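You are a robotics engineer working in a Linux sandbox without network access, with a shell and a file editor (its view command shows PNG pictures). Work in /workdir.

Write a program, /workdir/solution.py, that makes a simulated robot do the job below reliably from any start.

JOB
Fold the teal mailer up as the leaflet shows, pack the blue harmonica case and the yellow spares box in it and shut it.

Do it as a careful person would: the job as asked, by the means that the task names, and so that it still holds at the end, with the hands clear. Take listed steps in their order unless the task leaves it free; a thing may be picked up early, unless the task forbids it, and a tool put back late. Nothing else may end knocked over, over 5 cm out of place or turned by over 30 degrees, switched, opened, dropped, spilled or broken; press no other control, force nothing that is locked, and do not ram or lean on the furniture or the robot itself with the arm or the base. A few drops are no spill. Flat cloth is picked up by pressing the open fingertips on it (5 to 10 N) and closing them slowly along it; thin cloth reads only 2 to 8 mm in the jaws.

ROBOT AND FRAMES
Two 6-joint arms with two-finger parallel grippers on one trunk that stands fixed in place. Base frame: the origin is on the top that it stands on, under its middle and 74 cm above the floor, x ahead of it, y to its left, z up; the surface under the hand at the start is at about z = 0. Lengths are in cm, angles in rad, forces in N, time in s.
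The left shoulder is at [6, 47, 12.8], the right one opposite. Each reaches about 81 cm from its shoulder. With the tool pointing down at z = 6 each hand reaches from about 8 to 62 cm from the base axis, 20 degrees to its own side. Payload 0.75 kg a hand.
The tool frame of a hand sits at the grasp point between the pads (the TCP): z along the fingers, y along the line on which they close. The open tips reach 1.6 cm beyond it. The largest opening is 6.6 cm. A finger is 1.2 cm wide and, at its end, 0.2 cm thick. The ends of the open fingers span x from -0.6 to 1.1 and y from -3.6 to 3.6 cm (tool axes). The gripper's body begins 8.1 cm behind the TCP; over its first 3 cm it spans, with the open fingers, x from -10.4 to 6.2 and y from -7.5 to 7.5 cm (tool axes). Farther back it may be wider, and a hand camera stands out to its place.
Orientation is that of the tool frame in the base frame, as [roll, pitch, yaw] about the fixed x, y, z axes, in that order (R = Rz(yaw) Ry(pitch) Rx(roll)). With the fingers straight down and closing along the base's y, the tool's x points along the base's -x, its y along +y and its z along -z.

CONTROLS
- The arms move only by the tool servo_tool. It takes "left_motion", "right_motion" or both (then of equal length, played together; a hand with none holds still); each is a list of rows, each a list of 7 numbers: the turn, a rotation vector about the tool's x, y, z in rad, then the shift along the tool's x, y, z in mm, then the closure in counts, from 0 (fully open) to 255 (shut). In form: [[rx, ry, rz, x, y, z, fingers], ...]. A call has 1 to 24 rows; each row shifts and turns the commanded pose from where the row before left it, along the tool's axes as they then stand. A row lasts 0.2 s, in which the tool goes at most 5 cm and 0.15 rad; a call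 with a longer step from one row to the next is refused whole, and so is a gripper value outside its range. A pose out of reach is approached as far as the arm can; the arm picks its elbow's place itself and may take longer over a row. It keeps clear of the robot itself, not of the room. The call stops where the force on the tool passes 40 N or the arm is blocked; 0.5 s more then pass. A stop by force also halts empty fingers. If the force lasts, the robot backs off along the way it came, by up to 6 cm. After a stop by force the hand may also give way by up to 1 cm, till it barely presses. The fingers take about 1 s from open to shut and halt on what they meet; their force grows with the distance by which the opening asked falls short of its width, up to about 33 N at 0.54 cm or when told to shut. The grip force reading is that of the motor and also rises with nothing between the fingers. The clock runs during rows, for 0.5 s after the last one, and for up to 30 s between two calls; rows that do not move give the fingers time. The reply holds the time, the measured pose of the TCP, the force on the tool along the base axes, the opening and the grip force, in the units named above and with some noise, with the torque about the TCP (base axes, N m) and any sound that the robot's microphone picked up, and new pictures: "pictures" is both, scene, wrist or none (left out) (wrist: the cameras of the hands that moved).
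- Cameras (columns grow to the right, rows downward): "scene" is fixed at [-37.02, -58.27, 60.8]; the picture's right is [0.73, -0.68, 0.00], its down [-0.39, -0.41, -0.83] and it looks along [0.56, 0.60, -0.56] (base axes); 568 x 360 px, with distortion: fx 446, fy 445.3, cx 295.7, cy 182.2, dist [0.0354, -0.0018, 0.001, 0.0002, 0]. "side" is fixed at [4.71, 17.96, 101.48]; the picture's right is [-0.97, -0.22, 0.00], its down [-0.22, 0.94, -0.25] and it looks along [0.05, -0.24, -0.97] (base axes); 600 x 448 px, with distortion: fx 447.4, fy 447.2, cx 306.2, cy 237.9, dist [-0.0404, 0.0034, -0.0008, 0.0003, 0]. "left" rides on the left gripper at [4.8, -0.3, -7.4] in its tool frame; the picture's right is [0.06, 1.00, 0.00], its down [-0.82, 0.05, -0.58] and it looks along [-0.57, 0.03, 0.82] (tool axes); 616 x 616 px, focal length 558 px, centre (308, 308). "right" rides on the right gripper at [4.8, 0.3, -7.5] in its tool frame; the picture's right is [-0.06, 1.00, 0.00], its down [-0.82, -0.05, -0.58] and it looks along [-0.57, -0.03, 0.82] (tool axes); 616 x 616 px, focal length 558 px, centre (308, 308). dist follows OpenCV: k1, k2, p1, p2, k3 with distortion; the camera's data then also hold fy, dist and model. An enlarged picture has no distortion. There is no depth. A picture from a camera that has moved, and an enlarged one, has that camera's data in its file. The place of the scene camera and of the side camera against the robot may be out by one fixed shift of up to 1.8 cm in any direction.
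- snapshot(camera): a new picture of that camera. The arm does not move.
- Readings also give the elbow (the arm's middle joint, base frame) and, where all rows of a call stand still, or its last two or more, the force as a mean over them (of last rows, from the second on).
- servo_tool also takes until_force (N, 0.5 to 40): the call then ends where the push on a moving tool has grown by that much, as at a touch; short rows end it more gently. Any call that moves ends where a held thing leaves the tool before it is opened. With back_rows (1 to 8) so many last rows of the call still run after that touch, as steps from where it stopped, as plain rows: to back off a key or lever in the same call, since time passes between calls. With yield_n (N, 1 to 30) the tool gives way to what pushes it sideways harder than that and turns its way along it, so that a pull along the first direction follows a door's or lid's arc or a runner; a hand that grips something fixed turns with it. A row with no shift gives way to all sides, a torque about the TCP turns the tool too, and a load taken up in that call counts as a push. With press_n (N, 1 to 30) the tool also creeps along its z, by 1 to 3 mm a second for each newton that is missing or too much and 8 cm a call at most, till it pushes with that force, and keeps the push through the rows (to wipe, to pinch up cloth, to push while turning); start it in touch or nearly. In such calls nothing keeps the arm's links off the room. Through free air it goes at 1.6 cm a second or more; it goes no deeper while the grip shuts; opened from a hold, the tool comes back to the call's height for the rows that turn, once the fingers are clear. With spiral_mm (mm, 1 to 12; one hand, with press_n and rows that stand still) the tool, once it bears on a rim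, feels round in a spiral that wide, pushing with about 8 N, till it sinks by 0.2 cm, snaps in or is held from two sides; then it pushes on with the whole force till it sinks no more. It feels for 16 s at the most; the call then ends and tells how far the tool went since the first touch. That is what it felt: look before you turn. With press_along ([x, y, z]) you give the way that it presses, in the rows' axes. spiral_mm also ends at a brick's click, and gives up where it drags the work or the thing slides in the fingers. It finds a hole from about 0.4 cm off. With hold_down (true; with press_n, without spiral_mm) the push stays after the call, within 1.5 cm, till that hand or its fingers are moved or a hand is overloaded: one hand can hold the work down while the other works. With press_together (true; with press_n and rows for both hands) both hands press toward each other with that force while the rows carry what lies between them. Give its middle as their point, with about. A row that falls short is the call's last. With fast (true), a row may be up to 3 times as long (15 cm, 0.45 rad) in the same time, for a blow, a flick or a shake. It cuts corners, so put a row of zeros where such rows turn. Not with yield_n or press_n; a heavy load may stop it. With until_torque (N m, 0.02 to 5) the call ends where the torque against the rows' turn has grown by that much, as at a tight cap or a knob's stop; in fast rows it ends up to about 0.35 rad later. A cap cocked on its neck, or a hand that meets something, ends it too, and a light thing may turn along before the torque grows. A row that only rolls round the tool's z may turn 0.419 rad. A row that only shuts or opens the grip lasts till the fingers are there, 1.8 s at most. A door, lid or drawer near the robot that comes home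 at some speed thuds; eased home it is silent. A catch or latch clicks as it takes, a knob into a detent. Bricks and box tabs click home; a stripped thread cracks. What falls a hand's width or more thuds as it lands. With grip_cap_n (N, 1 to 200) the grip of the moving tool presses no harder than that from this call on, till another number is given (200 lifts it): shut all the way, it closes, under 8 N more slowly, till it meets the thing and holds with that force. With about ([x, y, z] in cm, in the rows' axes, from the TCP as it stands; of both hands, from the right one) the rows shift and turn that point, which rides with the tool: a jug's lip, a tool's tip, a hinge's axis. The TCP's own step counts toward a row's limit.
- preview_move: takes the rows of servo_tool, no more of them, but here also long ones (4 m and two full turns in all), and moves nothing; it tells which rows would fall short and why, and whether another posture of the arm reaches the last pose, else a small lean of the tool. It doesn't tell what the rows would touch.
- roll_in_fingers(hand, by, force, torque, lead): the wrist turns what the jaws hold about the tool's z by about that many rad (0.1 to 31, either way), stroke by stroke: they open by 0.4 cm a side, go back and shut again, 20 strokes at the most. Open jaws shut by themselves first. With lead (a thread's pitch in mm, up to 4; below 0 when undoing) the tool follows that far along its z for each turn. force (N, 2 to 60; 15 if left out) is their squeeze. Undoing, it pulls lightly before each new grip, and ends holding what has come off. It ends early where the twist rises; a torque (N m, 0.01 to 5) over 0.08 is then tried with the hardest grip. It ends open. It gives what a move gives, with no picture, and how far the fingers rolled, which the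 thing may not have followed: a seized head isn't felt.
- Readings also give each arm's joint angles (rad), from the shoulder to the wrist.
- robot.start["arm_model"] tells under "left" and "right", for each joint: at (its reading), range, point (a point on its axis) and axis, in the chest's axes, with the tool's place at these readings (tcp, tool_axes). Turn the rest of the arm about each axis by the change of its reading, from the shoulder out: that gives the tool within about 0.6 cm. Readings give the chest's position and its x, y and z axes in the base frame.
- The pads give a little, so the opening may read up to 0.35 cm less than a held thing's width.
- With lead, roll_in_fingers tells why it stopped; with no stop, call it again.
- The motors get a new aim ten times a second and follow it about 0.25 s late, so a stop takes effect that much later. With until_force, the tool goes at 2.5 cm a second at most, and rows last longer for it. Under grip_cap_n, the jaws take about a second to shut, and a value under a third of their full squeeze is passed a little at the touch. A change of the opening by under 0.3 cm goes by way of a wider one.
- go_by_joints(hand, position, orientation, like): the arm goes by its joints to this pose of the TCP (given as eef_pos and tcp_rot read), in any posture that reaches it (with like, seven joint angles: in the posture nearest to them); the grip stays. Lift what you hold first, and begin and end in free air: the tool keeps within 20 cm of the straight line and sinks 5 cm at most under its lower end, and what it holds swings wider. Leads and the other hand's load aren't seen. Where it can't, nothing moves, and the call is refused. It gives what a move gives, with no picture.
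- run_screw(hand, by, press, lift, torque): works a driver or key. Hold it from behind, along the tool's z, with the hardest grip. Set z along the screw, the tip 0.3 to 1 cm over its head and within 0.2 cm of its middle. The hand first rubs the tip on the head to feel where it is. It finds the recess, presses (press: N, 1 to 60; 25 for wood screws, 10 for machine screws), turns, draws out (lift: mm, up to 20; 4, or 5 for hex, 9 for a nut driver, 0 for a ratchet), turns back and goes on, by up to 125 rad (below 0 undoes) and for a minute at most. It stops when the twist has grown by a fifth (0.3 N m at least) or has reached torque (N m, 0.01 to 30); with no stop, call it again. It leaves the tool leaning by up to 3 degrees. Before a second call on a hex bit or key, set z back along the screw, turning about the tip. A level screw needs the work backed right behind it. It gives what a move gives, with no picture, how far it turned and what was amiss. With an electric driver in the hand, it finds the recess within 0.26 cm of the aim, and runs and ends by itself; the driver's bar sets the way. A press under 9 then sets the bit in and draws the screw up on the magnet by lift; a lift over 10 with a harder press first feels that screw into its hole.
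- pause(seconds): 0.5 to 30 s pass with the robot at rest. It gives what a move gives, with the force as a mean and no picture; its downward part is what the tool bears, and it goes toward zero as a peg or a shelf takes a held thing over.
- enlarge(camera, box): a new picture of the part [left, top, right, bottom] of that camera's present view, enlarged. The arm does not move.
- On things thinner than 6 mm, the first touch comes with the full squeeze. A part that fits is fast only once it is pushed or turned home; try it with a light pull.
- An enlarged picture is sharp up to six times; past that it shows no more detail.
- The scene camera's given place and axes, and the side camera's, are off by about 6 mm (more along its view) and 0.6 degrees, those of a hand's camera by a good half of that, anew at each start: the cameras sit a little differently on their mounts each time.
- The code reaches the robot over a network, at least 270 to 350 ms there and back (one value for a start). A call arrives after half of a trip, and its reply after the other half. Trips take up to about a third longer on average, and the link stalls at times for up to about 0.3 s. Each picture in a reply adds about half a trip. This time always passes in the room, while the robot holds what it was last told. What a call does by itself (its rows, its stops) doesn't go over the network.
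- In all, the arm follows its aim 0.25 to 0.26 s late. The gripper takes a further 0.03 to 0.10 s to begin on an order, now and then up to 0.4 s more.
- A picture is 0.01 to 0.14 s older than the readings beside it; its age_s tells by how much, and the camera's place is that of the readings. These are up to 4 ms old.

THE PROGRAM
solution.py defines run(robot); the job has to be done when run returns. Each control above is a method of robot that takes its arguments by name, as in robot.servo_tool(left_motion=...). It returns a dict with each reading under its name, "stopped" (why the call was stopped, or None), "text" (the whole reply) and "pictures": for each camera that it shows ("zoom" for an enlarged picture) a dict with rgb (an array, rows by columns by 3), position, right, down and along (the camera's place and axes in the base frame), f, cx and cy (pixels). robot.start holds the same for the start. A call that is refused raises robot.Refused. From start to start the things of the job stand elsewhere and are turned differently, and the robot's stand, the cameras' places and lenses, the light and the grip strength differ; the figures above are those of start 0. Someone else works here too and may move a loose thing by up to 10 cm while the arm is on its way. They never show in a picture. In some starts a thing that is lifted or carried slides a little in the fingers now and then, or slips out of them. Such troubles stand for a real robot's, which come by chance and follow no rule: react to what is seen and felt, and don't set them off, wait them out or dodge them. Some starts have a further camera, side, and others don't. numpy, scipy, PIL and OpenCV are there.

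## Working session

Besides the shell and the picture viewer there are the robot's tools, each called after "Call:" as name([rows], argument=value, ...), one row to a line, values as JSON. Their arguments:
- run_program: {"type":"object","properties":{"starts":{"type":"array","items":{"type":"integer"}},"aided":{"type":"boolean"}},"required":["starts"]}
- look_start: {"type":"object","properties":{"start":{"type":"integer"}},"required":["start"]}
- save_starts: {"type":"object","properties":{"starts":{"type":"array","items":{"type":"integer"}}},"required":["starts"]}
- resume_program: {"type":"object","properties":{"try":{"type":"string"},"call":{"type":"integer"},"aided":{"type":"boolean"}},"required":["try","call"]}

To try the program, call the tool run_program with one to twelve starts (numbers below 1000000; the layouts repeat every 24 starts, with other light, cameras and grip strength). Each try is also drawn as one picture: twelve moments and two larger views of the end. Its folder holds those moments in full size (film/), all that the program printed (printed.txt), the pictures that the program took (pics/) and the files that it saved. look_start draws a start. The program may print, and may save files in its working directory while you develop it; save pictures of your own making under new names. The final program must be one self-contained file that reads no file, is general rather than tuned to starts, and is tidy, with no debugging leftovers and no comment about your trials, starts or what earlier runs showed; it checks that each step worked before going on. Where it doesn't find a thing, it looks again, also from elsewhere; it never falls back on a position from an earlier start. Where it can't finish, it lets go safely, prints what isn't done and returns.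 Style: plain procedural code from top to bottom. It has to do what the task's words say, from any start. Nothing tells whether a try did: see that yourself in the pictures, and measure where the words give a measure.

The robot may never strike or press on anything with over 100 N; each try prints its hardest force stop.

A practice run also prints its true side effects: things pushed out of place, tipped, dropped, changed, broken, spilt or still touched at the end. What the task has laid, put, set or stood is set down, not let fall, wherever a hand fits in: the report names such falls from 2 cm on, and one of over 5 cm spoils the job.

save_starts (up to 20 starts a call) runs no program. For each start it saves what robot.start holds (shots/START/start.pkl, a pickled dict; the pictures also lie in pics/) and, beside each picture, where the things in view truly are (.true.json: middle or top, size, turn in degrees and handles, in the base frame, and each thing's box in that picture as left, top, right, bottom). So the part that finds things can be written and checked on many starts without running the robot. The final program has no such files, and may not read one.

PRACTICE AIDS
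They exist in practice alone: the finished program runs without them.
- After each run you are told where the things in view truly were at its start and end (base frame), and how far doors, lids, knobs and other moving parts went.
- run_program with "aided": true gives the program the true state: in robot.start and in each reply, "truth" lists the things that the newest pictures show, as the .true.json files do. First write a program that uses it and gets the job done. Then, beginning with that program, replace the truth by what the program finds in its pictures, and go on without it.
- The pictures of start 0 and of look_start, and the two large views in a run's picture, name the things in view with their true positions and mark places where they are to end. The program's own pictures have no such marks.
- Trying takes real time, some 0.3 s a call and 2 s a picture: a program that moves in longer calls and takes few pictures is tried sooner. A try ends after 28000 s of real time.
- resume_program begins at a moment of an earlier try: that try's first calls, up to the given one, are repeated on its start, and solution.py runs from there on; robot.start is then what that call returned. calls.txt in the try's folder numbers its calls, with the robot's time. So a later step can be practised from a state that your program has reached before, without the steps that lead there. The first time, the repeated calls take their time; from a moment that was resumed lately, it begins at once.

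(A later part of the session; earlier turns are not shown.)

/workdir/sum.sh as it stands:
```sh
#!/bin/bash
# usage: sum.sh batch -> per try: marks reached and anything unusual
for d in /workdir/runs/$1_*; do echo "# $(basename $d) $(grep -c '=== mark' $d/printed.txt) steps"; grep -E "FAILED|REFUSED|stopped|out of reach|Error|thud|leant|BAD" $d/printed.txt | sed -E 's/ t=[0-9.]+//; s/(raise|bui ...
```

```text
truly, at the start (base frame, cm): teal mailer middle [12.3, -14.1, 0.2], turned -93.0 degrees; blue harmonica case middle [12.8, 26.3, 1.8], turned -109.0 degrees; teal mailer inside top [12.7, -14.2, 0.3], turned -93.0 degrees; yellow spares box middle [6.0, 28.7, 1.3], turned -109.0 degrees; teal mailer left lid wing middle [31.2, -3.1, 0.2], turned to 0.0 degrees (shut 90.0, open 0.0); teal mailer left back ear middle [22.0, -2.1, 0.2], turned to 0.0 degrees (shut 90.0, open 0.0); teal mailer lid middle [30.7, -15.0, 0.2], turned to -0.0 degrees (shut 90.0, open 0.0); teal mailer back wall middle [21.6, -14.6, 0.2], turned to -0.0 degrees (shut 90.0, open 0.0); teal mailer tuck flap middle [39.5, -15.5, 0.2], turned to -0.0 degrees (shut 90.0, open 0.0); teal mailer left outer wall middle [13.0, -0.2, 0.2], turned to -0.0 degrees (shut 90.0, open 0.0); teal mailer left wall top middle [13.2, 3.8, 0.2], turned to 0.0 degrees (shut 90.0, open 0.0); red patch lead middle [41.2, 24.2, 0.3]; teal mailer left inner wall middle [13.4, 7.7, 0.2], turned to 0.0 degrees (shut 90.0, open 0.0); mailer leaflet middle [55.9, -16.1, 13.3], turned -106.0 degrees; teal mailer right lid wing middle [30.1, -26.9, 0.2], turned to 0.0 degrees (shut 90.0, open 0.0); teal mailer right back ear middle [20.8, -27.1, 0.2], turned to 0.0 degrees (shut 90.0, open 0.0)
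truly, at the end (base frame, cm): teal mailer middle [26.4, -2.6, 0.2], turned -84.0 degrees; blue harmonica case middle [12.8, 26.3, 1.8], turned -109.0 degrees; teal mailer inside top [26.8, -2.5, 0.3], turned -84.0 degrees; yellow spares box middle [6.0, 28.7, 1.3], turned -109.0 degrees; teal mailer left outer wall middle [25.2, 7.7, 3.8], turned to 89.9 degrees (shut 90.0, open 0.0); teal mailer left front ear middle [22.1, 7.0, 3.8], turned to 89.5 degrees (shut 90.0, open 0.0); teal mailer left inner wall middle [25.3, 7.0, 3.9], turned to 96.0 degrees (shut 90.0, open 0.0); teal mailer left wall top middle [25.3, 7.3, 7.5], turned to 84.4 degrees (shut 90.0, open 0.0); teal mailer left back ear middle [28.8, 7.8, 3.9], turned to 89.5 degrees (shut 90.0, open 0.0); teal mailer right inner wall middle [28.9, -24.3, 0.2], turned to -0.5 degrees (shut 90.0, open 0.0); teal mailer right wall top middle [28.4, -20.4, 0.2], turned to -0.7 degrees (shut 90.0, open 0.0); teal mailer right outer wall middle [28.0, -16.5, 0.2], turned to 0.7 degrees (shut 90.0, open 0.0); teal mailer front wall middle [20.7, -3.2, 3.8], turned to 88.5 degrees (shut 90.0, open 0.0); teal mailer right front ear middle [24.3, -13.1, 3.7], turned to 83.9 degrees (shut 90.0, open 0.0); teal mailer back wall middle [32.4, -1.9, 3.8], turned to 84.0 degrees (shut 90.0, open 0.0); teal mailer left lid wing middle [31.9, 10.0, 12.9], turned to 1.1 degrees (shut 90.0, open 0.0)
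truly, parts that move: teal mailer left lid wing turns from 90 (shut) to 0 (open) degrees: 0 at the start, 0 to 3.2 on the way, 1.1 at the end; teal mailer left back ear turns from 90 (shut) to 0 (open) degrees: 0 at the start, -43.3 to 141.2 on the way, 89.5 at the end; teal mailer lid turns from 90 (shut) to 0 (open) degrees: -0 at the start, -0.4 to 0.3 on the way, 0.3 at the end; teal mailer back wall turns from 90 (shut) to 0 (open) degrees: -0 at the start, -0 to 149 on the way, 84 at the end; teal mailer tuck flap turns from 90 (shut) to 0 (open) degrees: -0 at the start, -0 to -0 on the way, -0 at the end; teal mailer left outer wall turns from 90 (shut) to 0 (open) degrees: -0 at the start, -0.1 to 90.2 on the way, 89.9 at the end; teal mailer left wall top turns from 90 (shut) to 0 (open) degrees: 0 at the start, 0 to 90.9 on the way, 84.4 at the end; teal mailer left inner wall turns from 90 (shut) to 0 (open) degrees: 0 at the start, 0 to 110.1 on the way, 96 at the end

start 34: the program ran to its end; ended at 885 s after 452 calls; force stops 0; side effects: none; picture: runs/051_start34/film.png
truly, at the start (base frame, cm): teal mailer middle [6.3, -16.3, 0.2], turned -92.0 degrees; blue harmonica case middle [8.7, 24.0, 1.8], turned -103.0 degrees; teal mailer inside top [6.7, -16.4, 0.3], turned -92.0 degrees; yellow spares box middle [1.6, 25.6, 1.3], turned -103.0 degrees; mailer leaflet middle [50.3, -12.8, 13.3], turned -80.0 degrees; teal mailer tuck flap middle [33.5, -17.3, 0.2], turned to -0.0 degrees (shut 90.0, open 0.0); teal mailer lid middle [24.7, -17.0, 0.2], turned to -0.0 degrees (shut 90.0, open 0.0); teal mailer right lid wing middle [24.2, -28.9, 0.2], turned to 0.0 degrees (shut 90.0, open 0.0); red patch lead middle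 [36.2, 24.2, 0.3]; teal mailer left lid wing middle [25.1, -5.1, 0.2], turned to 0.0 degrees (shut 90.0, open 0.0); red plug middle [45.9, 21.8, 0.6], turned -90.0 degrees; teal mailer back wall middle [15.6, -16.7, 0.2], turned to -0.0 degrees (shut 90.0, open 0.0); red plug middle [45.9, 26.4, 0.6], turned -90.0 degrees; teal mailer right back ear middle [15.0, -29.2, 0.2], turned to 0.0 degrees (shut 90.0, open 0.0); teal mailer left back ear middle [15.8, -4.1, 0.2], turned to 0.0 degrees (shut 90.0, open 0.0); red t-shirt middle [34.7, 43.3, 4.8], its own corners (two of the hem, then the upper outer ends) [[34.0, 52.7, 0.7], [36.7, 42.3, 0.6], [21.8, 51.3, 1.6], [40.7, 50.2, 0.5]], the middle of its top edge [31.5, 32.2, 0.8], 12% lying open
truly, at the end (base frame, cm): teal mailer middle [24.4, -2.2, 0.2], turned -90.0 degrees; blue harmonica case middle [23.2, -2.4, 1.7], turned -90.0 degrees; teal mailer inside top [24.8, -2.2, 0.3], turned -90.0 degrees; yellow spares box middle [28.0, -2.2, 1.2], turned -90.0 degrees; teal mailer left wall top middle [24.5, 7.8, 7.5], turned to 86.1 degrees (shut 90.0, open 0.0); teal mailer left outer wall middle [24.5, 8.1, 3.8], turned to 89.6 degrees (shut 90.0, open 0.0); teal mailer left lid wing middle [24.7, 7.0, 4.5], turned to 89.2 degrees (shut 90.0, open 0.0); teal mailer left back ear middle [27.5, 7.8, 3.6], turned to 89.5 degrees (shut 90.0, open 0.0); teal mailer left inner wall middle [24.5, 7.4, 3.9], turned to 93.4 degrees (shut 90.0, open 0.0); teal mailer left front ear middle [20.9, 7.8, 3.9], turned to 89.5 degrees (shut 90.0, open 0.0); red patch lead middle [36.2, 24.2, 0.3]; teal mailer lid middle [24.5, -2.2, 7.2], turned to 91.8 degrees (shut 90.0, open 0.0); trackball ball middle [22.1, -54.9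, 3.1], turned 57.0 degrees; teal mailer back wall middle [30.0, -2.2, 3.8], turned to 90.6 degrees (shut 90.0, open 0.0); red plug middle [45.9, 21.8, 0.6], turned -90.0 degrees; small white dish middle [22.1, -54.9, 1.0], turned -123.0 degrees
truly, parts that move: teal mailer tuck flap turns from 90 (shut) to 0 (open) degrees: -0 at the start, -0 to 110.5 on the way, 87.7 at the end; teal mailer lid turns from 90 (shut) to 0 (open) degrees: -0 at the start, -1.6 to 91.8 on the way, 91.8 at the end; teal mailer right lid wing turns from 90 (shut) to 0 (open) degrees: 0 at the start, -1.5 to 106.8 on the way, 89.2 at the end; teal mailer left lid wing turns from 90 (shut) to 0 (open) degrees: 0 at the start, -10.5 to 106.5 on the way, 89.2 at the end; teal mailer back wall turns from 90 (shut) to 0 (open) degrees: -0 at the start, -0 to 148.9 on the way, 90.6 at the end; teal mailer right back ear turns from 90 (shut) to 0 (open) degrees: 0 at the start, -29.7 to 147.6 on the way, 89.5 at the end; teal mailer left back ear turns from 90 (shut) to 0 (open) degrees: 0 at the start, -41.4 to 145.9 on the way, 89.5 at the end; teal mailer right inner wall turns from 90 (shut) to 0 (open) degrees: 0 at the start, 0 to 110 on the way, 89.6 at the end

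start 35: the program ran to its end; ended at 926 s after 465 calls; force stops 1, the hardest at 51 N; side effects: none; picture: runs/051_start35/film.png
truly, at the start (base frame, cm): teal mailer middle [12.6, -20.1, 0.2], turned -87.0 degrees; blue harmonica case middle [7.7, 25.2, 1.8], turned 91.0 degrees; teal mailer inside top [13.0, -20.0, 0.3], turned -87.0 degrees; yellow spares box middle [14.9, 25.3, 1.3], turned 91.0 degrees; teal mailer tuck flap middle [39.8, -18.7, 0.2], turned to -0.0 degrees (shut 90.0, open 0.0); teal mailer lid middle [31.0, -19.1, 0.2], turned to -0.0 degrees (shut 90.0, open 0.0); teal mailer right lid wing middle [31.6, -31.0, 0.2], turned to 0.0 degrees (shut 90.0, open 0.0); mailer leaflet middle [55.6, -8.8, 13.3], turned -90.0 degrees; teal mailer left lid wing middle [30.4, -7.2, 0.2], turned to 0.0 degrees (shut 90.0, open 0.0); red patch lead middle [41.2, 24.2, 0.3]; teal mailer back wall middle [21.9, -19.6, 0.2], turned to -0.0 degrees (shut 90.0, open 0.0); teal mailer right back ear middle [22.4, -32.1, 0.2], turned to 0.0 degrees (shut 90.0, open 0.0); red plug middle [50.9, 21.9, 0.6], turned -90.0 degrees; teal mailer left back ear middle [21.1, -7.1, 0.2], turned to 0.0 degrees (shut 90.0, open 0.0); red plug middle [50.9, 26.4, 0.6], turned -90.0 degrees; teal mailer left inner wall middle [11.5, 1.8, 0.2], turned to 0.0 degrees (shut 90.0, open 0.0)
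truly, at the end (base frame, cm): teal mailer middle [24.1, -3.3, 0.2], turned -89.0 degrees; blue harmonica case middle [23.0, -3.3, 1.7], turned 91.0 degrees; teal mailer inside top [24.5, -3.3, 0.3], turned -89.0 degrees; yellow spares box middle [27.7, -3.6, 1.2], turned 91.0 degrees; teal mailer left wall top middle [23.9, 6.7, 7.5], turned to 84.9 degrees (shut 90.0, open 0.0); teal mailer left outer wall middle [23.9, 7.1, 3.8], turned to 89.6 degrees (shut 90.0, open 0.0); teal mailer left back ear middle [27.1, 6.8, 3.7], turned to 89.5 degrees (shut 90.0, open 0.0); teal mailer left lid wing middle [24.3, 5.9, 4.5], turned to 89.2 degrees (shut 90.0, open 0.0); teal mailer left inner wall middle [23.9, 6.3, 3.9], turned to 94.5 degrees (shut 90.0, open 0.0); teal mailer left front ear middle [20.8, 6.6, 3.7], turned to 89.5 degrees (shut 90.0, open 0.0); red patch lead middle [41.2, 24.2, 0.3]; trackball ball middle [29.0, -55.9, 3.1], turned 61.0 degrees; teal mailer lid middle [24.3, -3.3, 7.2], turned to 92.6 degrees (shut 90.0, open 0.0); goods tray middle [11.3, 25.2, 0.6], turned 1.0 degrees; teal mailer right wall top middle [24.4, -13.3, 7.5], turned to 88.7 degrees (shut 90.0, open 0.0); small white dish middle [29.0, -55.9, 1.0], turned -119.0 degrees
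truly, parts that move: teal mailer tuck flap turns from 90 (shut) to 0 (open) degrees: -0 at the start, -0.1 to 109.7 on the way, 86.9 at the end; teal mailer lid turns from 90 (shut) to 0 (open) degrees: -0 at the start, -1.2 to 92.7 on the way, 92.6 at the end; teal mailer right lid wing turns from 90 (shut) to 0 (open) degrees: 0 at the start, -1 to 106.2 on the way, 89.2 at the end; teal mailer left lid wing turns from 90 (shut) to 0 (open) degrees: 0 at the start, -7.6 to 104.9 on the way, 89.2 at the end; teal mailer back wall turns from 90 (shut) to 0 (open) degrees: -0 at the start, -0 to 150.1 on the way, 89.8 at the end; teal mailer right back ear turns from 90 (shut) to 0 (open) degrees: 0 at the start, -36.4 to 144.5 on the way, 89.5 at the end; teal mailer left back ear turns from 90 (shut) to 0 (open) degrees: 0 at the start, -44.2 to 142.9 on the way, 89.5 at the end; teal mailer left inner wall turns from 90 (shut) to 0 (open) degrees: 0 at the start, 0 to 110.5 on the way, 94.5 at the end

start 39: the program ran to its end; ended at 598 s after 296 calls; force stops 0; side effects: harp mailer left side is still touched; harp mailer left inner is still touched; picture: runs/051_start39/film.png
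truly, at the start (base frame, cm): teal mailer middle [9.0, -19.5, 0.2], turned -88.0 degrees; blue harmonica case middle [7.5, 22.0, 1.8], turned -180.0 degrees; teal mailer inside top [9.4, -19.5, 0.3], turned -88.0 degrees; yellow spares box middle [7.5, 29.2, 1.3], turned -180.0 degrees; teal mailer tuck flap middle [36.2, -18.5, 0.2], turned to -0.0 degrees (shut 90.0, open 0.0); teal mailer lid middle [27.4, -18.8, 0.2], turned to -0.0 degrees (shut 90.0, open 0.0); teal mailer right lid wing middle [27.9, -30.7, 0.2], turned to 0.0 degrees (shut 90.0, open 0.0); mailer leaflet middle [56.0, -12.9, 13.3], turned -81.0 degrees; red patch lead middle [41.2, 24.2, 0.3]; teal mailer left lid wing middle [26.9, -6.9, 0.2], turned to 0.0 degrees (shut 90.0, open 0.0); teal mailer back wall middle [18.3, -19.2, 0.2], turned to -0.0 degrees (shut 90.0, open 0.0); teal mailer right back ear middle [18.6, -31.7, 0.2], turned to 0.0 degrees (shut 90.0, open 0.0); red plug middle [50.9, 21.9, 0.6], turned -90.0 degrees; teal mailer left back ear middle [17.7, -6.7, 0.2], turned to 0.0 degrees (shut 90.0, open 0.0); red plug middle [50.9, 26.4, 0.6], turned -90.0 degrees; teal mailer left inner wall middle [8.1, 2.3, 0.2], turned to 0.0 degrees (shut 90.0, open 0.0)
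truly, at the end (base frame, cm): teal mailer middle [26.3, -2.7, 0.2], turned -84.0 degrees; blue harmonica case middle [7.5, 22.0, 1.8], turned -180.0 degrees; teal mailer inside top [26.7, -2.6, 0.3], turned -84.0 degrees; yellow spares box middle [7.5, 29.2, 1.3], turned -180.0 degrees; teal mailer left front ear middle [22.0, 6.9, 3.7], turned to 89.5 degrees (shut 90.0, open 0.0); teal mailer left outer wall middle [25.1, 7.6, 3.8], turned to 89.9 degrees (shut 90.0, open 0.0); teal mailer left inner wall middle [25.2, 7.0, 3.9], turned to 93.6 degrees (shut 90.0, open 0.0); teal mailer left wall top middle [25.2, 7.3, 7.5], turned to 86.8 degrees (shut 90.0, open 0.0); teal mailer left back ear middle [28.5, 7.6, 3.8], turned to 89.5 degrees (shut 90.0, open 0.0); teal mailer right inner wall middle [28.7, -24.5, 0.2], turned to -0.6 degrees (shut 90.0, open 0.0); teal mailer right wall top middle [28.3, -20.6, 0.2], turned to -0.6 degrees (shut 90.0, open 0.0); teal mailer right outer wall middle [27.8, -16.6, 0.2], turned to 0.6 degrees (shut 90.0, open 0.0); teal mailer front wall middle [20.6, -3.3, 3.8], turned to 89.3 degrees (shut 90.0, open 0.0); teal mailer right front ear middle [24.2, -13.3, 3.7], turned to 83.1 degrees (shut 90.0, open 0.0); teal mailer back wall middle [32.2, -2.0, 3.8], turned to 85.9 degrees (shut 90.0, open 0.0); teal mailer left lid wing middle [31.4, 9.9, 12.9], turned to 1.1 degrees (shut 90.0, open 0.0)
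truly, parts that move: teal mailer tuck flap turns from 90 (shut) to 0 (open) degrees: -0 at the start, -0 to -0 on the way, -0 at the end; teal mailer lid turns from 90 (shut) to 0 (open) degrees: -0 at the start, -0.1 to 0.2 on the way, 0.2 at the end; teal mailer right lid wing turns from 90 (shut) to 0 (open) degrees: 0 at the start, 0 to 0.2 on the way, 0.1 at the end; teal mailer left lid wing turns from 90 (shut) to 0 (open) degrees: 0 at the start, 0 to 3.3 on the way, 1.1 at the end; teal mailer back wall turns from 90 (shut) to 0 (open) degrees: -0 at the start, -0 to 149.4 on the way, 85.9 at the end; teal mailer right back ear turns from 90 (shut) to 0 (open) degrees: 0 at the start, -32.9 to 145.2 on the way, 83.2 at the end; teal mailer left back ear turns from 90 (shut) to 0 (open) degrees: 0 at the start, -44.3 to 145.5 on the way, 89.5 at the end; teal mailer left inner wall turns from 90 (shut) to 0 (open) degrees: 0 at the start, 0 to 107.9 on the way, 93.6 at the end

start 40: the program ran to its end; ended at 956 s after 488 calls; force stops 2, the hardest at 40 N; side effects: none; picture: runs/051_start40/film.png
truly, at the start (base frame, cm): teal mailer middle [9.4, -19.7, 0.2], turned -115.0 degrees; blue harmonica case middle [13.3, 24.4, 1.8], turned -1.0 degrees; teal mailer inside top [9.8, -19.9, 0.3], turned -115.0 degrees; yellow spares box middle [13.1, 17.2, 1.3], turned -1.0 degrees; teal mailer left inner wall middle [18.8, 0.1, 0.2], turned to 0.0 degrees (shut 90.0, open 0.0); mailer leaflet middle [55.7, -11.3, 13.3], turned -99.0 degrees; teal mailer left wall top middle [17.1, -3.5, 0.2], turned to 0.0 degrees (shut 90.0, open 0.0); teal mailer left back ear middle [23.0, -12.3, 0.2], turned to 0.0 degrees (shut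 90.0, open 0.0); teal mailer left lid wing middle [31.1, -16.8, 0.2], turned to 0.0 degrees (shut 90.0, open 0.0); red patch lead middle [41.2, 24.2, 0.3]; teal mailer lid middle [26.1, -27.6, 0.2], turned to -0.0 degrees (shut 90.0, open 0.0); teal mailer left outer wall middle [15.4, -7.1, 0.2], turned to -0.0 degrees (shut 90.0, open 0.0); teal mailer tuck flap middle [34.0, -31.3, 0.2], turned to -0.0 degrees (shut 90.0, open 0.0); teal mailer back wall middle [17.8, -23.7, 0.2], turned to -0.0 degrees (shut 90.0, open 0.0); red plug middle [50.9, 21.9, 0.6], turned -90.0 degrees; red plug middle [50.9, 26.4, 0.6], turned -90.0 degrees
truly, at the end (base frame, cm): teal mailer middle [24.3, -2.8, 0.2], turned -90.0 degrees; blue harmonica case middle [23.1, -2.9, 1.7], turned -90.0 degrees; teal mailer inside top [24.7, -2.8, 0.3], turned -90.0 degrees; yellow spares box middle [27.8, -2.7, 1.2], turned 90.0 degrees; teal mailer left wall top middle [24.3, 7.2, 7.5], turned to 85.2 degrees (shut 90.0, open 0.0); teal mailer left outer wall middle [24.3, 7.5, 3.8], turned to 89.6 degrees (shut 90.0, open 0.0); teal mailer left lid wing middle [24.5, 6.4, 4.5], turned to 89.2 degrees (shut 90.0, open 0.0); teal mailer left back ear middle [27.4, 7.2, 3.6], turned to 89.5 degrees (shut 90.0, open 0.0); teal mailer left inner wall middle [24.3, 6.8, 3.9], turned to 94.2 degrees (shut 90.0, open 0.0); teal mailer left front ear middle [21.1, 7.2, 3.7], turned to 89.5 degrees (shut 90.0, open 0.0); trackball ball middle [29.2, -53.0, 3.1], turned 64.0 degrees; goods tray middle [13.2, 20.8, 0.6], turned -91.0 degrees; red patch lead middle [41.2, 24.2, 0.3]; small white dish middle [29.2, -53.0, 1.0], turned -116.0 degrees; teal mailer lid middle [24.3, -2.8, 7.2],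 turned to 91.7 degrees (shut 90.0, open 0.0); teal mailer right wall top middle [24.2, -12.8, 7.5], turned to 88.9 degrees (shut 90.0, open 0.0)
truly, parts that move: teal mailer left inner wall turns from 90 (shut) to 0 (open) degrees: 0 at the start, 0 to 108.9 on the way, 94.2 at the end; teal mailer left wall top turns from 90 (shut) to 0 (open) degrees: 0 at the start, 0 to 95.1 on the way, 85.2 at the end; teal mailer left back ear turns from 90 (shut) to 0 (open) degrees: 0 at the start, -44.6 to 143 on the way, 89.5 at the end; teal mailer left lid wing turns from 90 (shut) to 0 (open) degrees: 0 at the start, -11.7 to 105.1 on the way, 89.2 at the end; teal mailer lid turns from 90 (shut) to 0 (open) degrees: -0 at the start, -1.4 to 91.8 on the way, 91.7 at the end; teal mailer left outer wall turns from 90 (shut) to 0 (open) degrees: -0 at the start, -0.1 to 90.1 on the way, 89.6 at the end; teal mailer tuck flap turns from 90 (shut) to 0 (open) degrees: -0 at the start, -0 to 115 on the way, 87.9 at the end; teal mailer back wall turns from 90 (shut) to 0 (open) degrees: -0 at the start, -0 to 149.8 on the way, 90.7 at the end

start 42: the program ran to its end; ended at 1036 s after 561 calls; force stops 2, the hardest at 54 N; side effects: none; picture: runs/051_start42/film.png
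truly, at the start (base frame, cm): teal mailer middle [11.7, -17.0, 0.2], turned -68.0 degrees; blue harmonica case middle [16.6, 15.4, 1.8], turned 172.0 degrees; teal mailer inside top [12.1, -16.8, 0.3], turned -68.0 degrees; yellow spares box middle [17.6, 22.6, 1.3], turned 172.0 degrees; teal mailer right lid wing middle [33.2, -21.1, 0.2], turned to 0.0 degrees (shut 90.0, open 0.0); teal mailer right back ear middle [24.9, -25.1, 0.2], turned to 0.0 degrees (shut 90.0, open 0.0); teal mailer left lid wing middle [24.3, 1.0, 0.2], turned to 0.0 degrees (shut 90.0, open 0.0); teal mailer lid middle [28.8, -10.1, 0.2], turned to -0.0 degrees (shut 90.0, open 0.0); teal mailer tuck flap middle [37.0, -6.8, 0.2], turned to -0.0 degrees (shut 90.0, open 0.0); mailer leaflet middle [55.6, -9.7, 13.3], turned -94.0 degrees; red patch lead middle [41.2, 24.2, 0.3]; teal mailer back wall middle [20.4, -13.5, 0.2], turned to -0.0 degrees (shut 90.0, open 0.0); goods tray middle [17.1, 19.0, 0.6], turned 82.0 degrees; teal mailer right outer wall middle [17.0, -29.9, 0.2], turned to -0.0 degrees (shut 90.0, open 0.0); red plug middle [50.9, 21.9, 0.6], turned -90.0 degrees; teal mailer right wall top middle [18.4, -33.6, 0.2], turned to 0.0 degrees (shut 90.0, open 0.0)
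truly, at the end (base frame, cm): teal mailer middle [17.3, 1.1, 0.2], turned -102.0 degrees; blue harmonica case middle [16.7, 1.1, 1.7], turned 77.0 degrees; teal mailer inside top [17.7, 1.0, 0.3], turned -102.0 degrees; yellow spares box middle [20.8, 0.8, 1.2], turned 77.0 degrees; teal mailer left lid wing middle [22.1, 10.9, 12.5], turned to 57.7 degrees (shut 90.0, open 0.0); teal mailer left wall top middle [19.4, 10.9, 7.4], turned to 93.4 degrees (shut 90.0, open 0.0); teal mailer left back ear middle [22.5, 10.2, 3.7], turned to 89.5 degrees (shut 90.0, open 0.0); teal mailer tuck flap middle [18.1, 0.9, 18.8], turned to 72.7 degrees (shut 90.0, open 0.0); teal mailer left outer wall middle [19.4, 11.2, 3.8], turned to 89.6 degrees (shut 90.0, open 0.0); teal mailer left inner wall middle [19.3, 10.5, 3.8], turned to 86.0 degrees (shut 90.0, open 0.0); teal mailer lid middle [22.1, 0.0, 12.9], turned to 9.6 degrees (shut 90.0, open 0.0); teal mailer left front ear middle [16.0, 11.6, 3.9], turned to 89.5 degrees (shut 90.0, open 0.0); goods tray middle [17.5, 20.1, 0.6], turned 82.0 degrees; red patch lead middle [41.2, 24.2, 0.3]; trackball ball middle [43.3, -46.5, 3.1], turned 104.0 degrees; teal mailer back wall middle [22.9, -0.1, 3.8], turned to 89.2 degrees (shut 90.0, open 0.0)
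truly, parts that move: teal mailer right lid wing turns from 90 (shut) to 0 (open) degrees: 0 at the start, -0.8 to 105.6 on the way, 57.1 at the end; teal mailer right back ear turns from 90 (shut) to 0 (open) degrees: 0 at the start, -30.8 to 144.1 on the way, 89.5 at the end; teal mailer left lid wing turns from 90 (shut) to 0 (open) degrees: 0 at the start, -8.8 to 106.2 on the way, 57.7 at the end; teal mailer lid turns from 90 (shut) to 0 (open) degrees: -0 at the start, -1.3 to 37.1 on the way, 9.6 at the end; teal mailer tuck flap turns from 90 (shut) to 0 (open) degrees: -0 at the start, -0 to 146.3 on the way, 72.7 at the end; teal mailer back wall turns from 90 (shut) to 0 (open) degrees: -0 at the start, -0 to 149.1 on the way, 89.2 at the end; teal mailer right outer wall turns from 90 (shut) to 0 (open) degrees: -0 at the start, -0.8 to 90.3 on the way, 89.6 at the end; teal mailer right wall top turns from 90 (shut) to 0 (open) degrees: 0 at the start, -2.6 to 94.8 on the way, 93.3 at the end

start 67: the program ran to its end; ended at 859 s after 454 calls; force stops 0; side effects: none; picture: runs/051_start67/film.png
truly, at the start (base frame, cm): teal mailer middle [11.0, -16.4, 0.2], turned -84.0 degrees; blue harmonica case middle [8.4, 33.5, 1.8], turned 5.0 degrees; teal mailer inside top [11.4, -16.4, 0.3], turned -84.0 degrees; yellow spares box middle [9.0, 26.3, 1.3], turned 5.0 degrees; red patch lead middle [41.2, 24.2, 0.3]; red t-shirt middle [39.7, 43.3, 4.8], its own corners (two of the hem, then the upper outer ends) [[38.9, 52.7, 0.7], [41.7, 42.3, 0.6], [26.8, 51.3, 1.6], [45.7, 50.3, 0.5]], the middle of its top edge [36.5, 32.2, 0.8], 12% lying open; red plug middle [50.9, 26.4, 0.6], turned -90.0 degrees; red plug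 middle [50.9, 21.9, 0.6], turned -90.0 degrees; teal mailer left lid wing middle [28.1, -2.7, 0.2], turned to 0.0 degrees (shut 90.0, open 0.0); white tub middle [37.5, 42.5, 4.3], turned -90.0 degrees; teal mailer lid middle [29.3, -14.6, 0.2], turned to -0.0 degrees (shut 90.0, open 0.0); teal mailer left back ear middle [18.9, -3.1, 0.2], turned to 0.0 degrees (shut 90.0, open 0.0); teal mailer tuck flap middle [38.1, -13.7, 0.2], turned to -0.0 degrees (shut 90.0, open 0.0); teal mailer back wall middle [20.3, -15.5, 0.2], turned to -0.0 degrees (shut 90.0, open 0.0); teal mailer left outer wall middle [9.6, -2.5, 0.2], turned to -0.0 degrees (shut 90.0, open 0.0); teal mailer right lid wing middle [30.5, -26.5, 0.2], turned to 0.0 degrees (shut 90.0, open 0.0)
truly, at the end (base frame, cm): teal mailer middle [24.7, -3.0, 0.2], turned -90.0 degrees; blue harmonica case middle [8.4, 33.5, 1.8], turned 5.0 degrees; teal mailer inside top [25.1, -3.0, 0.3], turned -90.0 degrees; yellow spares box middle [27.5, -2.7, 1.2], turned 89.0 degrees; goods tray middle [8.7, 29.9, 0.6], turned -85.0 degrees; teal mailer right lid wing middle [31.6, -14.9, 12.8], turned to 0.2 degrees (shut 90.0, open 0.0); trackball ball middle [29.6, -53.6, 3.1], turned 76.0 degrees; small white dish middle [29.6, -53.6, 1.0], turned -104.0 degrees; teal mailer right wall top middle [24.7, -13.0, 7.5], turned to 84.2 degrees (shut 90.0, open 0.0); teal mailer left front ear middle [21.4, 7.0, 3.7], turned to 89.5 degrees (shut 90.0, open 0.0); teal mailer right outer wall middle [24.7, -13.3, 3.8], turned to 89.6 degrees (shut 90.0, open 0.0); teal mailer right back ear middle [28.2, -13.0, 3.9], turned to 89.5 degrees (shut 90.0, open 0.0); teal mailer right inner wall middle [24.7, -12.6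, 3.9], turned to 95.2 degrees (shut 90.0, open 0.0); teal mailer left wall top middle [24.7, 7.1, 7.5], turned to 83.0 degrees (shut 90.0, open 0.0); teal mailer right front ear middle [21.5, -13.0, 3.7], turned to 89.5 degrees (shut 90.0, open 0.0); teal mailer left outer wall middle [24.7, 7.4, 3.8], turned to 89.6 degrees (shut 90.0, open 0.0)
truly, parts that move: teal mailer left lid wing turns from 90 (shut) to 0 (open) degrees: 0 at the start, 0 to 3.8 on the way, 1.1 at the end; teal mailer lid turns from 90 (shut) to 0 (open) degrees: -0 at the start, -0.1 to 0.8 on the way, 0.2 at the end; teal mailer left back ear turns from 90 (shut) to 0 (open) degrees: 0 at the start, -43.7 to 141.5 on the way, 89.5 at the end; teal mailer tuck flap turns from 90 (shut) to 0 (open) degrees: -0 at the start, -0 to -0 on the way, -0 at the end; teal mailer back wall turns from 90 (shut) to 0 (open) degrees: -0 at the start, -0.1 to 149.7 on the way, 84.1 at the end; teal mailer left outer wall turns from 90 (shut) to 0 (open) degrees: -0 at the start, -0.1 to 90 on the way, 89.6 at the end; teal mailer right lid wing turns from 90 (shut) to 0 (open) degrees: 0 at the start, 0 to 0.3 on the way, 0.2 at the end; teal mailer left inner wall turns from 90 (shut) to 0 (open) degrees: 0 at the start, 0 to 110 on the way, 96.4 at the end

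start 44: the program ran to its end; ended at 670 s after 339 calls; force stops 0; side effects: harp mailer left side is still touched; harp mailer left inner is still touched; picture: runs/051_start44/film.png
truly, at the start (base frame, cm): teal mailer middle [5.5, -19.9, 0.2], turned -76.0 degrees; blue harmonica case middle [4.7, 17.6, 1.8], turned -180.0 degrees; teal mailer inside top [5.9, -19.8, 0.3], turned -76.0 degrees; yellow spares box middle [4.6, 24.8, 1.3], turned -180.0 degrees; red t-shirt middle [34.7, 43.3, 4.8], its own corners (two of the hem, then the upper outer ends) [[34.0, 52.7, 0.7], [36.7, 42.3, 0.6], [21.8, 51.3, 1.6], [40.7, 50.2, 0.5]], the middle of its top edge [31.5, 32.2, 0.8], 12% lying open; white tub middle [32.5, 42.5, 4.3], turned -90.0 degrees; blue patch lead middle [36.2, -55.1, 0.3]; blue plug middle [45.9, -52.8, 0.6], turned -90.0 degrees; trackball ball middle [22.6, -56.3, 3.1], turned 62.0 degrees; teal mailer right lid wing middle [26.2, -27.1, 0.2], turned to 0.0 degrees (shut 90.0, open 0.0); blue plug middle [45.9, -57.4, 0.6], turned -90.0 degrees; small white dish middle [22.6, -56.3, 1.0], turned -118.0 degrees; red plug middle [45.9, 26.4, 0.6], turned -90.0 degrees; teal mailer right back ear middle [17.4, -29.9, 0.2], turned to 0.0 degrees (shut 90.0, open 0.0); red patch lead middle [36.2, 24.2, 0.3]; mailer leaflet middle [50.4, -14.3, 13.3], turned -96.0 degrees
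truly, at the end (base frame, cm): teal mailer middle [25.9, -2.4, 0.2], turned -83.0 degrees; blue harmonica case middle [4.7, 17.6, 1.8], turned -180.0 degrees; teal mailer inside top [26.3, -2.4, 0.3], turned -83.0 degrees; yellow spares box middle [4.6, 24.8, 1.3], turned -180.0 degrees; teal mailer left outer wall middle [24.6, 7.9, 3.8], turned to 89.8 degrees (shut 90.0, open 0.0); teal mailer left inner wall middle [24.7, 7.2, 3.9], turned to 95.3 degrees (shut 90.0, open 0.0); teal mailer left front ear middle [21.5, 7.2, 3.7], turned to 89.5 degrees (shut 90.0, open 0.0); teal mailer left wall top middle [24.7, 7.5, 7.5], turned to 85.1 degrees (shut 90.0, open 0.0); teal mailer left back ear middle [28.1, 7.9, 3.9], turned to 89.5 degrees (shut 90.0, open 0.0); teal mailer right inner wall middle [28.4, -24.2, 0.2], turned to 0.2 degrees (shut 90.0, open 0.0); teal mailer right wall top middle [28.0, -20.3, 0.2], turned to -0.9 degrees (shut 90.0, open 0.0); teal mailer right outer wall middle [27.5, -16.3, 0.2], turned to 0.4 degrees (shut 90.0, open 0.0); teal mailer front wall middle [20.2, -3.1, 3.8], turned to 88.7 degrees (shut 90.0, open 0.0); teal mailer right front ear middle [23.9, -13.0, 3.7], turned to 84.0 degrees (shut 90.0, open 0.0); teal mailer back wall middle [31.8, -1.7, 3.8], turned to 85.1 degrees (shut 90.0, open 0.0); teal mailer left lid wing middle [31.1, 10.2, 12.9], turned to 1.1 degrees (shut 90.0, open 0.0)
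truly, parts that move: teal mailer right lid wing turns from 90 (shut) to 0 (open) degrees: 0 at the start, 0 to 0.3 on the way, 0.2 at the end; teal mailer right back ear turns from 90 (shut) to 0 (open) degrees: 0 at the start, -35.5 to 145.4 on the way, 83.4 at the end; teal mailer left lid wing turns from 90 (shut) to 0 (open) degrees: 0 at the start, 0 to 3.5 on the way, 1.1 at the end; teal mailer right inner wall turns from 90 (shut) to 0 (open) degrees: 0 at the start, -0.3 to 0.5 on the way, 0.2 at the end; teal mailer right wall top turns from 90 (shut) to 0 (open) degrees: 0 at the start, -1.1 to 1.1 on the way, -0.9 at the end; teal mailer right outer wall turns from 90 (shut) to 0 (open) degrees: -0 at the start, -1.9 to 1.8 on the way, 0.4 at the end; teal mailer back wall turns from 90 (shut) to 0 (open) degrees: -0 at the start, -0 to 149.9 on the way, 85.1 at the end; teal mailer front wall turns from 90 (shut) to 0 (open) degrees: 0 at the start, 0 to 150.7 on the way, 88.7 at the end

start 56: the program ran to its end; ended at 950 s after 497 calls; force stops 0; side effects: none; picture: runs/051_start56/film.png
truly, at the start (base frame, cm): teal mailer middle [10.0, -18.7, 0.2], turned -60.0 degrees; blue harmonica case middle [13.8, 27.0, 1.8], turned -78.0 degrees; teal mailer inside top [10.3, -18.5, 0.3], turned -60.0 degrees; yellow spares box middle [6.8, 25.4, 1.3], turned -78.0 degrees; teal mailer right lid wing middle [31.9, -19.9, 0.2], turned to 0.0 degrees (shut 90.0, open 0.0); teal mailer lid middle [26.0, -9.5, 0.2], turned to -0.0 degrees (shut 90.0, open 0.0); red patch lead middle [41.2, 24.2, 0.3]; teal mailer right back ear middle [24.2, -25.0, 0.2], turned to 0.0 degrees (shut 90.0, open 0.0); teal mailer tuck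 flap middle [33.6, -5.2, 0.2], turned to -0.0 degrees (shut 90.0, open 0.0); teal mailer back wall middle [18.1, -14.1, 0.2], turned to -0.0 degrees (shut 90.0, open 0.0); mailer leaflet middle [55.4, -21.7, 13.3], turned -102.0 degrees; teal mailer left lid wing middle [20.0, 0.8, 0.2], turned to 0.0 degrees (shut 90.0, open 0.0); red plug middle [50.9, 21.8, 0.6], turned -90.0 degrees; teal mailer right outer wall middle [16.9, -30.9, 0.2], turned to -0.0 degrees (shut 90.0, open 0.0); red plug middle [50.9, 26.4, 0.6], turned -90.0 degrees; teal mailer right wall top middle [18.9, -34.3, 0.2], turned to 0.0 degrees (shut 90.0, open 0.0)
truly, at the end (base frame, cm): teal mailer middle [24.8, -2.3, 0.2], turned -89.0 degrees; blue harmonica case middle [23.5, -2.4, 1.7], turned -89.0 degrees; teal mailer inside top [25.2, -2.3, 0.3], turned -89.0 degrees; yellow spares box middle [28.3, -2.0, 1.2], turned -89.0 degrees; teal mailer left wall top middle [24.6, 7.7, 7.5], turned to 82.4 degrees (shut 90.0, open 0.0); teal mailer left outer wall middle [24.6, 8.0, 3.8], turned to 89.7 degrees (shut 90.0, open 0.0); teal mailer left lid wing middle [24.9, 6.9, 4.5], turned to 89.2 degrees (shut 90.0, open 0.0); teal mailer left back ear middle [27.7, 7.7, 3.6], turned to 89.5 degrees (shut 90.0, open 0.0); teal mailer left inner wall middle [24.6, 7.3, 4.0], turned to 97.0 degrees (shut 90.0, open 0.0); teal mailer left front ear middle [21.5, 7.7, 3.7], turned to 89.5 degrees (shut 90.0, open 0.0); red patch lead middle [41.2, 24.2, 0.3]; trackball ball middle [25.9, -55.3, 3.1], turned 88.0 degrees; teal mailer lid middle [24.8, -2.3, 7.2], turned to 91.6 degrees (shut 90.0, open 0.0); goods tray middle [10.3, 26.2, 0.6], turned -168.0 degrees; small white dish middle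 [25.9, -55.3, 1.0], turned -92.0 degrees; teal mailer back wall middle [30.4, -2.2, 3.8], turned to 90.8 degrees (shut 90.0, open 0.0)
truly, parts that move: teal mailer right lid wing turns from 90 (shut) to 0 (open) degrees: 0 at the start, -2.2 to 106.7 on the way, 89.2 at the end; teal mailer lid turns from 90 (shut) to 0 (open) degrees: -0 at the start, -1.6 to 91.6 on the way, 91.6 at the end; teal mailer right back ear turns from 90 (shut) to 0 (open) degrees: 0 at the start, -37.5 to 146.9 on the way, 89.5 at the end; teal mailer tuck flap turns from 90 (shut) to 0 (open) degrees: -0 at the start, -0 to 112.6 on the way, 88.1 at the end; teal mailer back wall turns from 90 (shut) to 0 (open) degrees: -0 at the start, -0 to 150.4 on the way, 90.8 at the end; teal mailer left lid wing turns from 90 (shut) to 0 (open) degrees: 0 at the start, -11.1 to 104.9 on the way, 89.2 at the end; teal mailer right outer wall turns from 90 (shut) to 0 (open) degrees: -0 at the start, -0.8 to 90.2 on the way, 89.7 at the end; teal mailer right wall top turns from 90 (shut) to 0 (open) degrees: 0 at the start, -0.7 to 91.4 on the way, 82.6 at the end
```

```bash
cd /workdir; ./sum.sh 051
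```

```text
# 051_start26 10 steps
# 051_start31 10 steps
214 roll_side/roll_over:1071 >> LT:81 LI:70 stopped in row 12 (left hand): the held thing left the tool
# 051_start33 5 steps
FAILED a flap does not come up from the bench
# 051_start34 10 steps
440 shut_lid:1380 >> L:59 T:110 LW:89 RW:89 tilt:0.0 0.2 yello:28.4 -2.3 1.2 -90.0 0.0 blue :23.5 -2.5 1.7 -90.0 0.0 stopped in row 12 (left hand): the held thing left th
# 051_start35 10 steps
245 lift_side/pick_up_flap:857 >> RI:45 place:26.5 -2.1 7.0 stopped in row 14 (right hand): force 51 N
453 shut_lid:1380 >> L:65 T:110 LW:89 RW:89 place:24.3 -3.4 2.0 tilt:0.0 0.2 yello:27.9 -3.7 1.2 91.0 0.0 blue :23.1 -3.4 1.7 91.0 0.0 stopped in row 12 (left hand): the 
# 051_start39 5 steps
FAILED a flap does not come up from the bench
# 051_start40 10 steps
49 square_up/slide:819 >> place:9.5 -19.2 -25.0 stopped in row 3 (right hand): force 40 N
59 square_up/slide:819 >> place:9.5 -18.8 -25.0 stopped in row 3 (right hand): force 40 N
68 pin/bear_down:336 right hand out of reach,  (row 1: the arm would meet the robot's body; short by 0.6 cm and 0.017 rad)
71 pin/bear_down:336 right hand out of reach,  (row 1: the arm would meet the robot's body; short by 0.6 cm and 0.017 rad)
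74 pin/bear_down:336 right hand out of reach,  (row 1: the arm would meet the robot's body; short by 0.6 cm and 0.017 rad)
# 051_start42 9 steps
310 lift_side/pick_up_flap:857 >> RT:5 RI:38 place:26.4 -2.2 6.0 stopped in row 14 (right hand): force 54 N
322 pick_up_flap/pry:846 >> RO:4 RI:32 stopped in row 4 (right hand): the held thing left the tool
326 pick_up_flap/pry:846 >> RO:12 RT:10 stopped in row 3 (right hand): the held thing left the tool
383 pack_one/pick_goods:1212 >> yello:17.4 22.2 1.3 172.0 0.0 stopped in row 8 (left hand): the held thing left the tool
550 shut_lid:1380 >> T:119 LW:58 LI:86 RW:57 place:17.7 -3.0 -5.0 yello:21.2 -2.8 1.2 85.0 0.0 blue :17.1 -3.0 1.7 85.0 0.0 stopped in row 15 (left hand): force 42 N
FAILED the lid does not stay shut
# 051_start44 5 steps
FAILED a flap does not come up from the bench
# 051_start49 10 steps
490 shut_lid:1380 >> L:59 T:114 LW:89 RW:89 RI:90 tilt:0.0 0.2 yello:28.2 -2.3 1.2 89.0 0.0 blue :23.6 -2.6 1.7 88.0 0.0 stopped in row 12 (left hand): the held thing lef
# 051_start56 10 steps
# 051_start67 6 steps
334 pick_goods/travel:468 left hand out of reach,  (row 2: the arm would meet the robot's body; short by 0.4 cm and 0.052 rad)
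340 pack_one/pick_goods:1207 left hand out of reach,  (row 1: the arm would meet the robot's body; short by 0.5 cm and 0.035 rad)
342 pack_one/pick_goods:1209 left hand out of reach,  (row 1: the arm would meet the robot's body; short by 0.8 cm and 0.052 rad)
353 pick_goods/travel:468 left hand out of reach,  (row 2: the arm would meet the robot's body; short by 0.8 cm and 0.105 rad)
355 travel/anchor:231 REFUSED it found no way there; nothing moved
356 pick_goods/travel:468 left hand out of reach,  (row 1: the arm would meet the robot's body; short by 0.9 cm and 0.105 rad)
```

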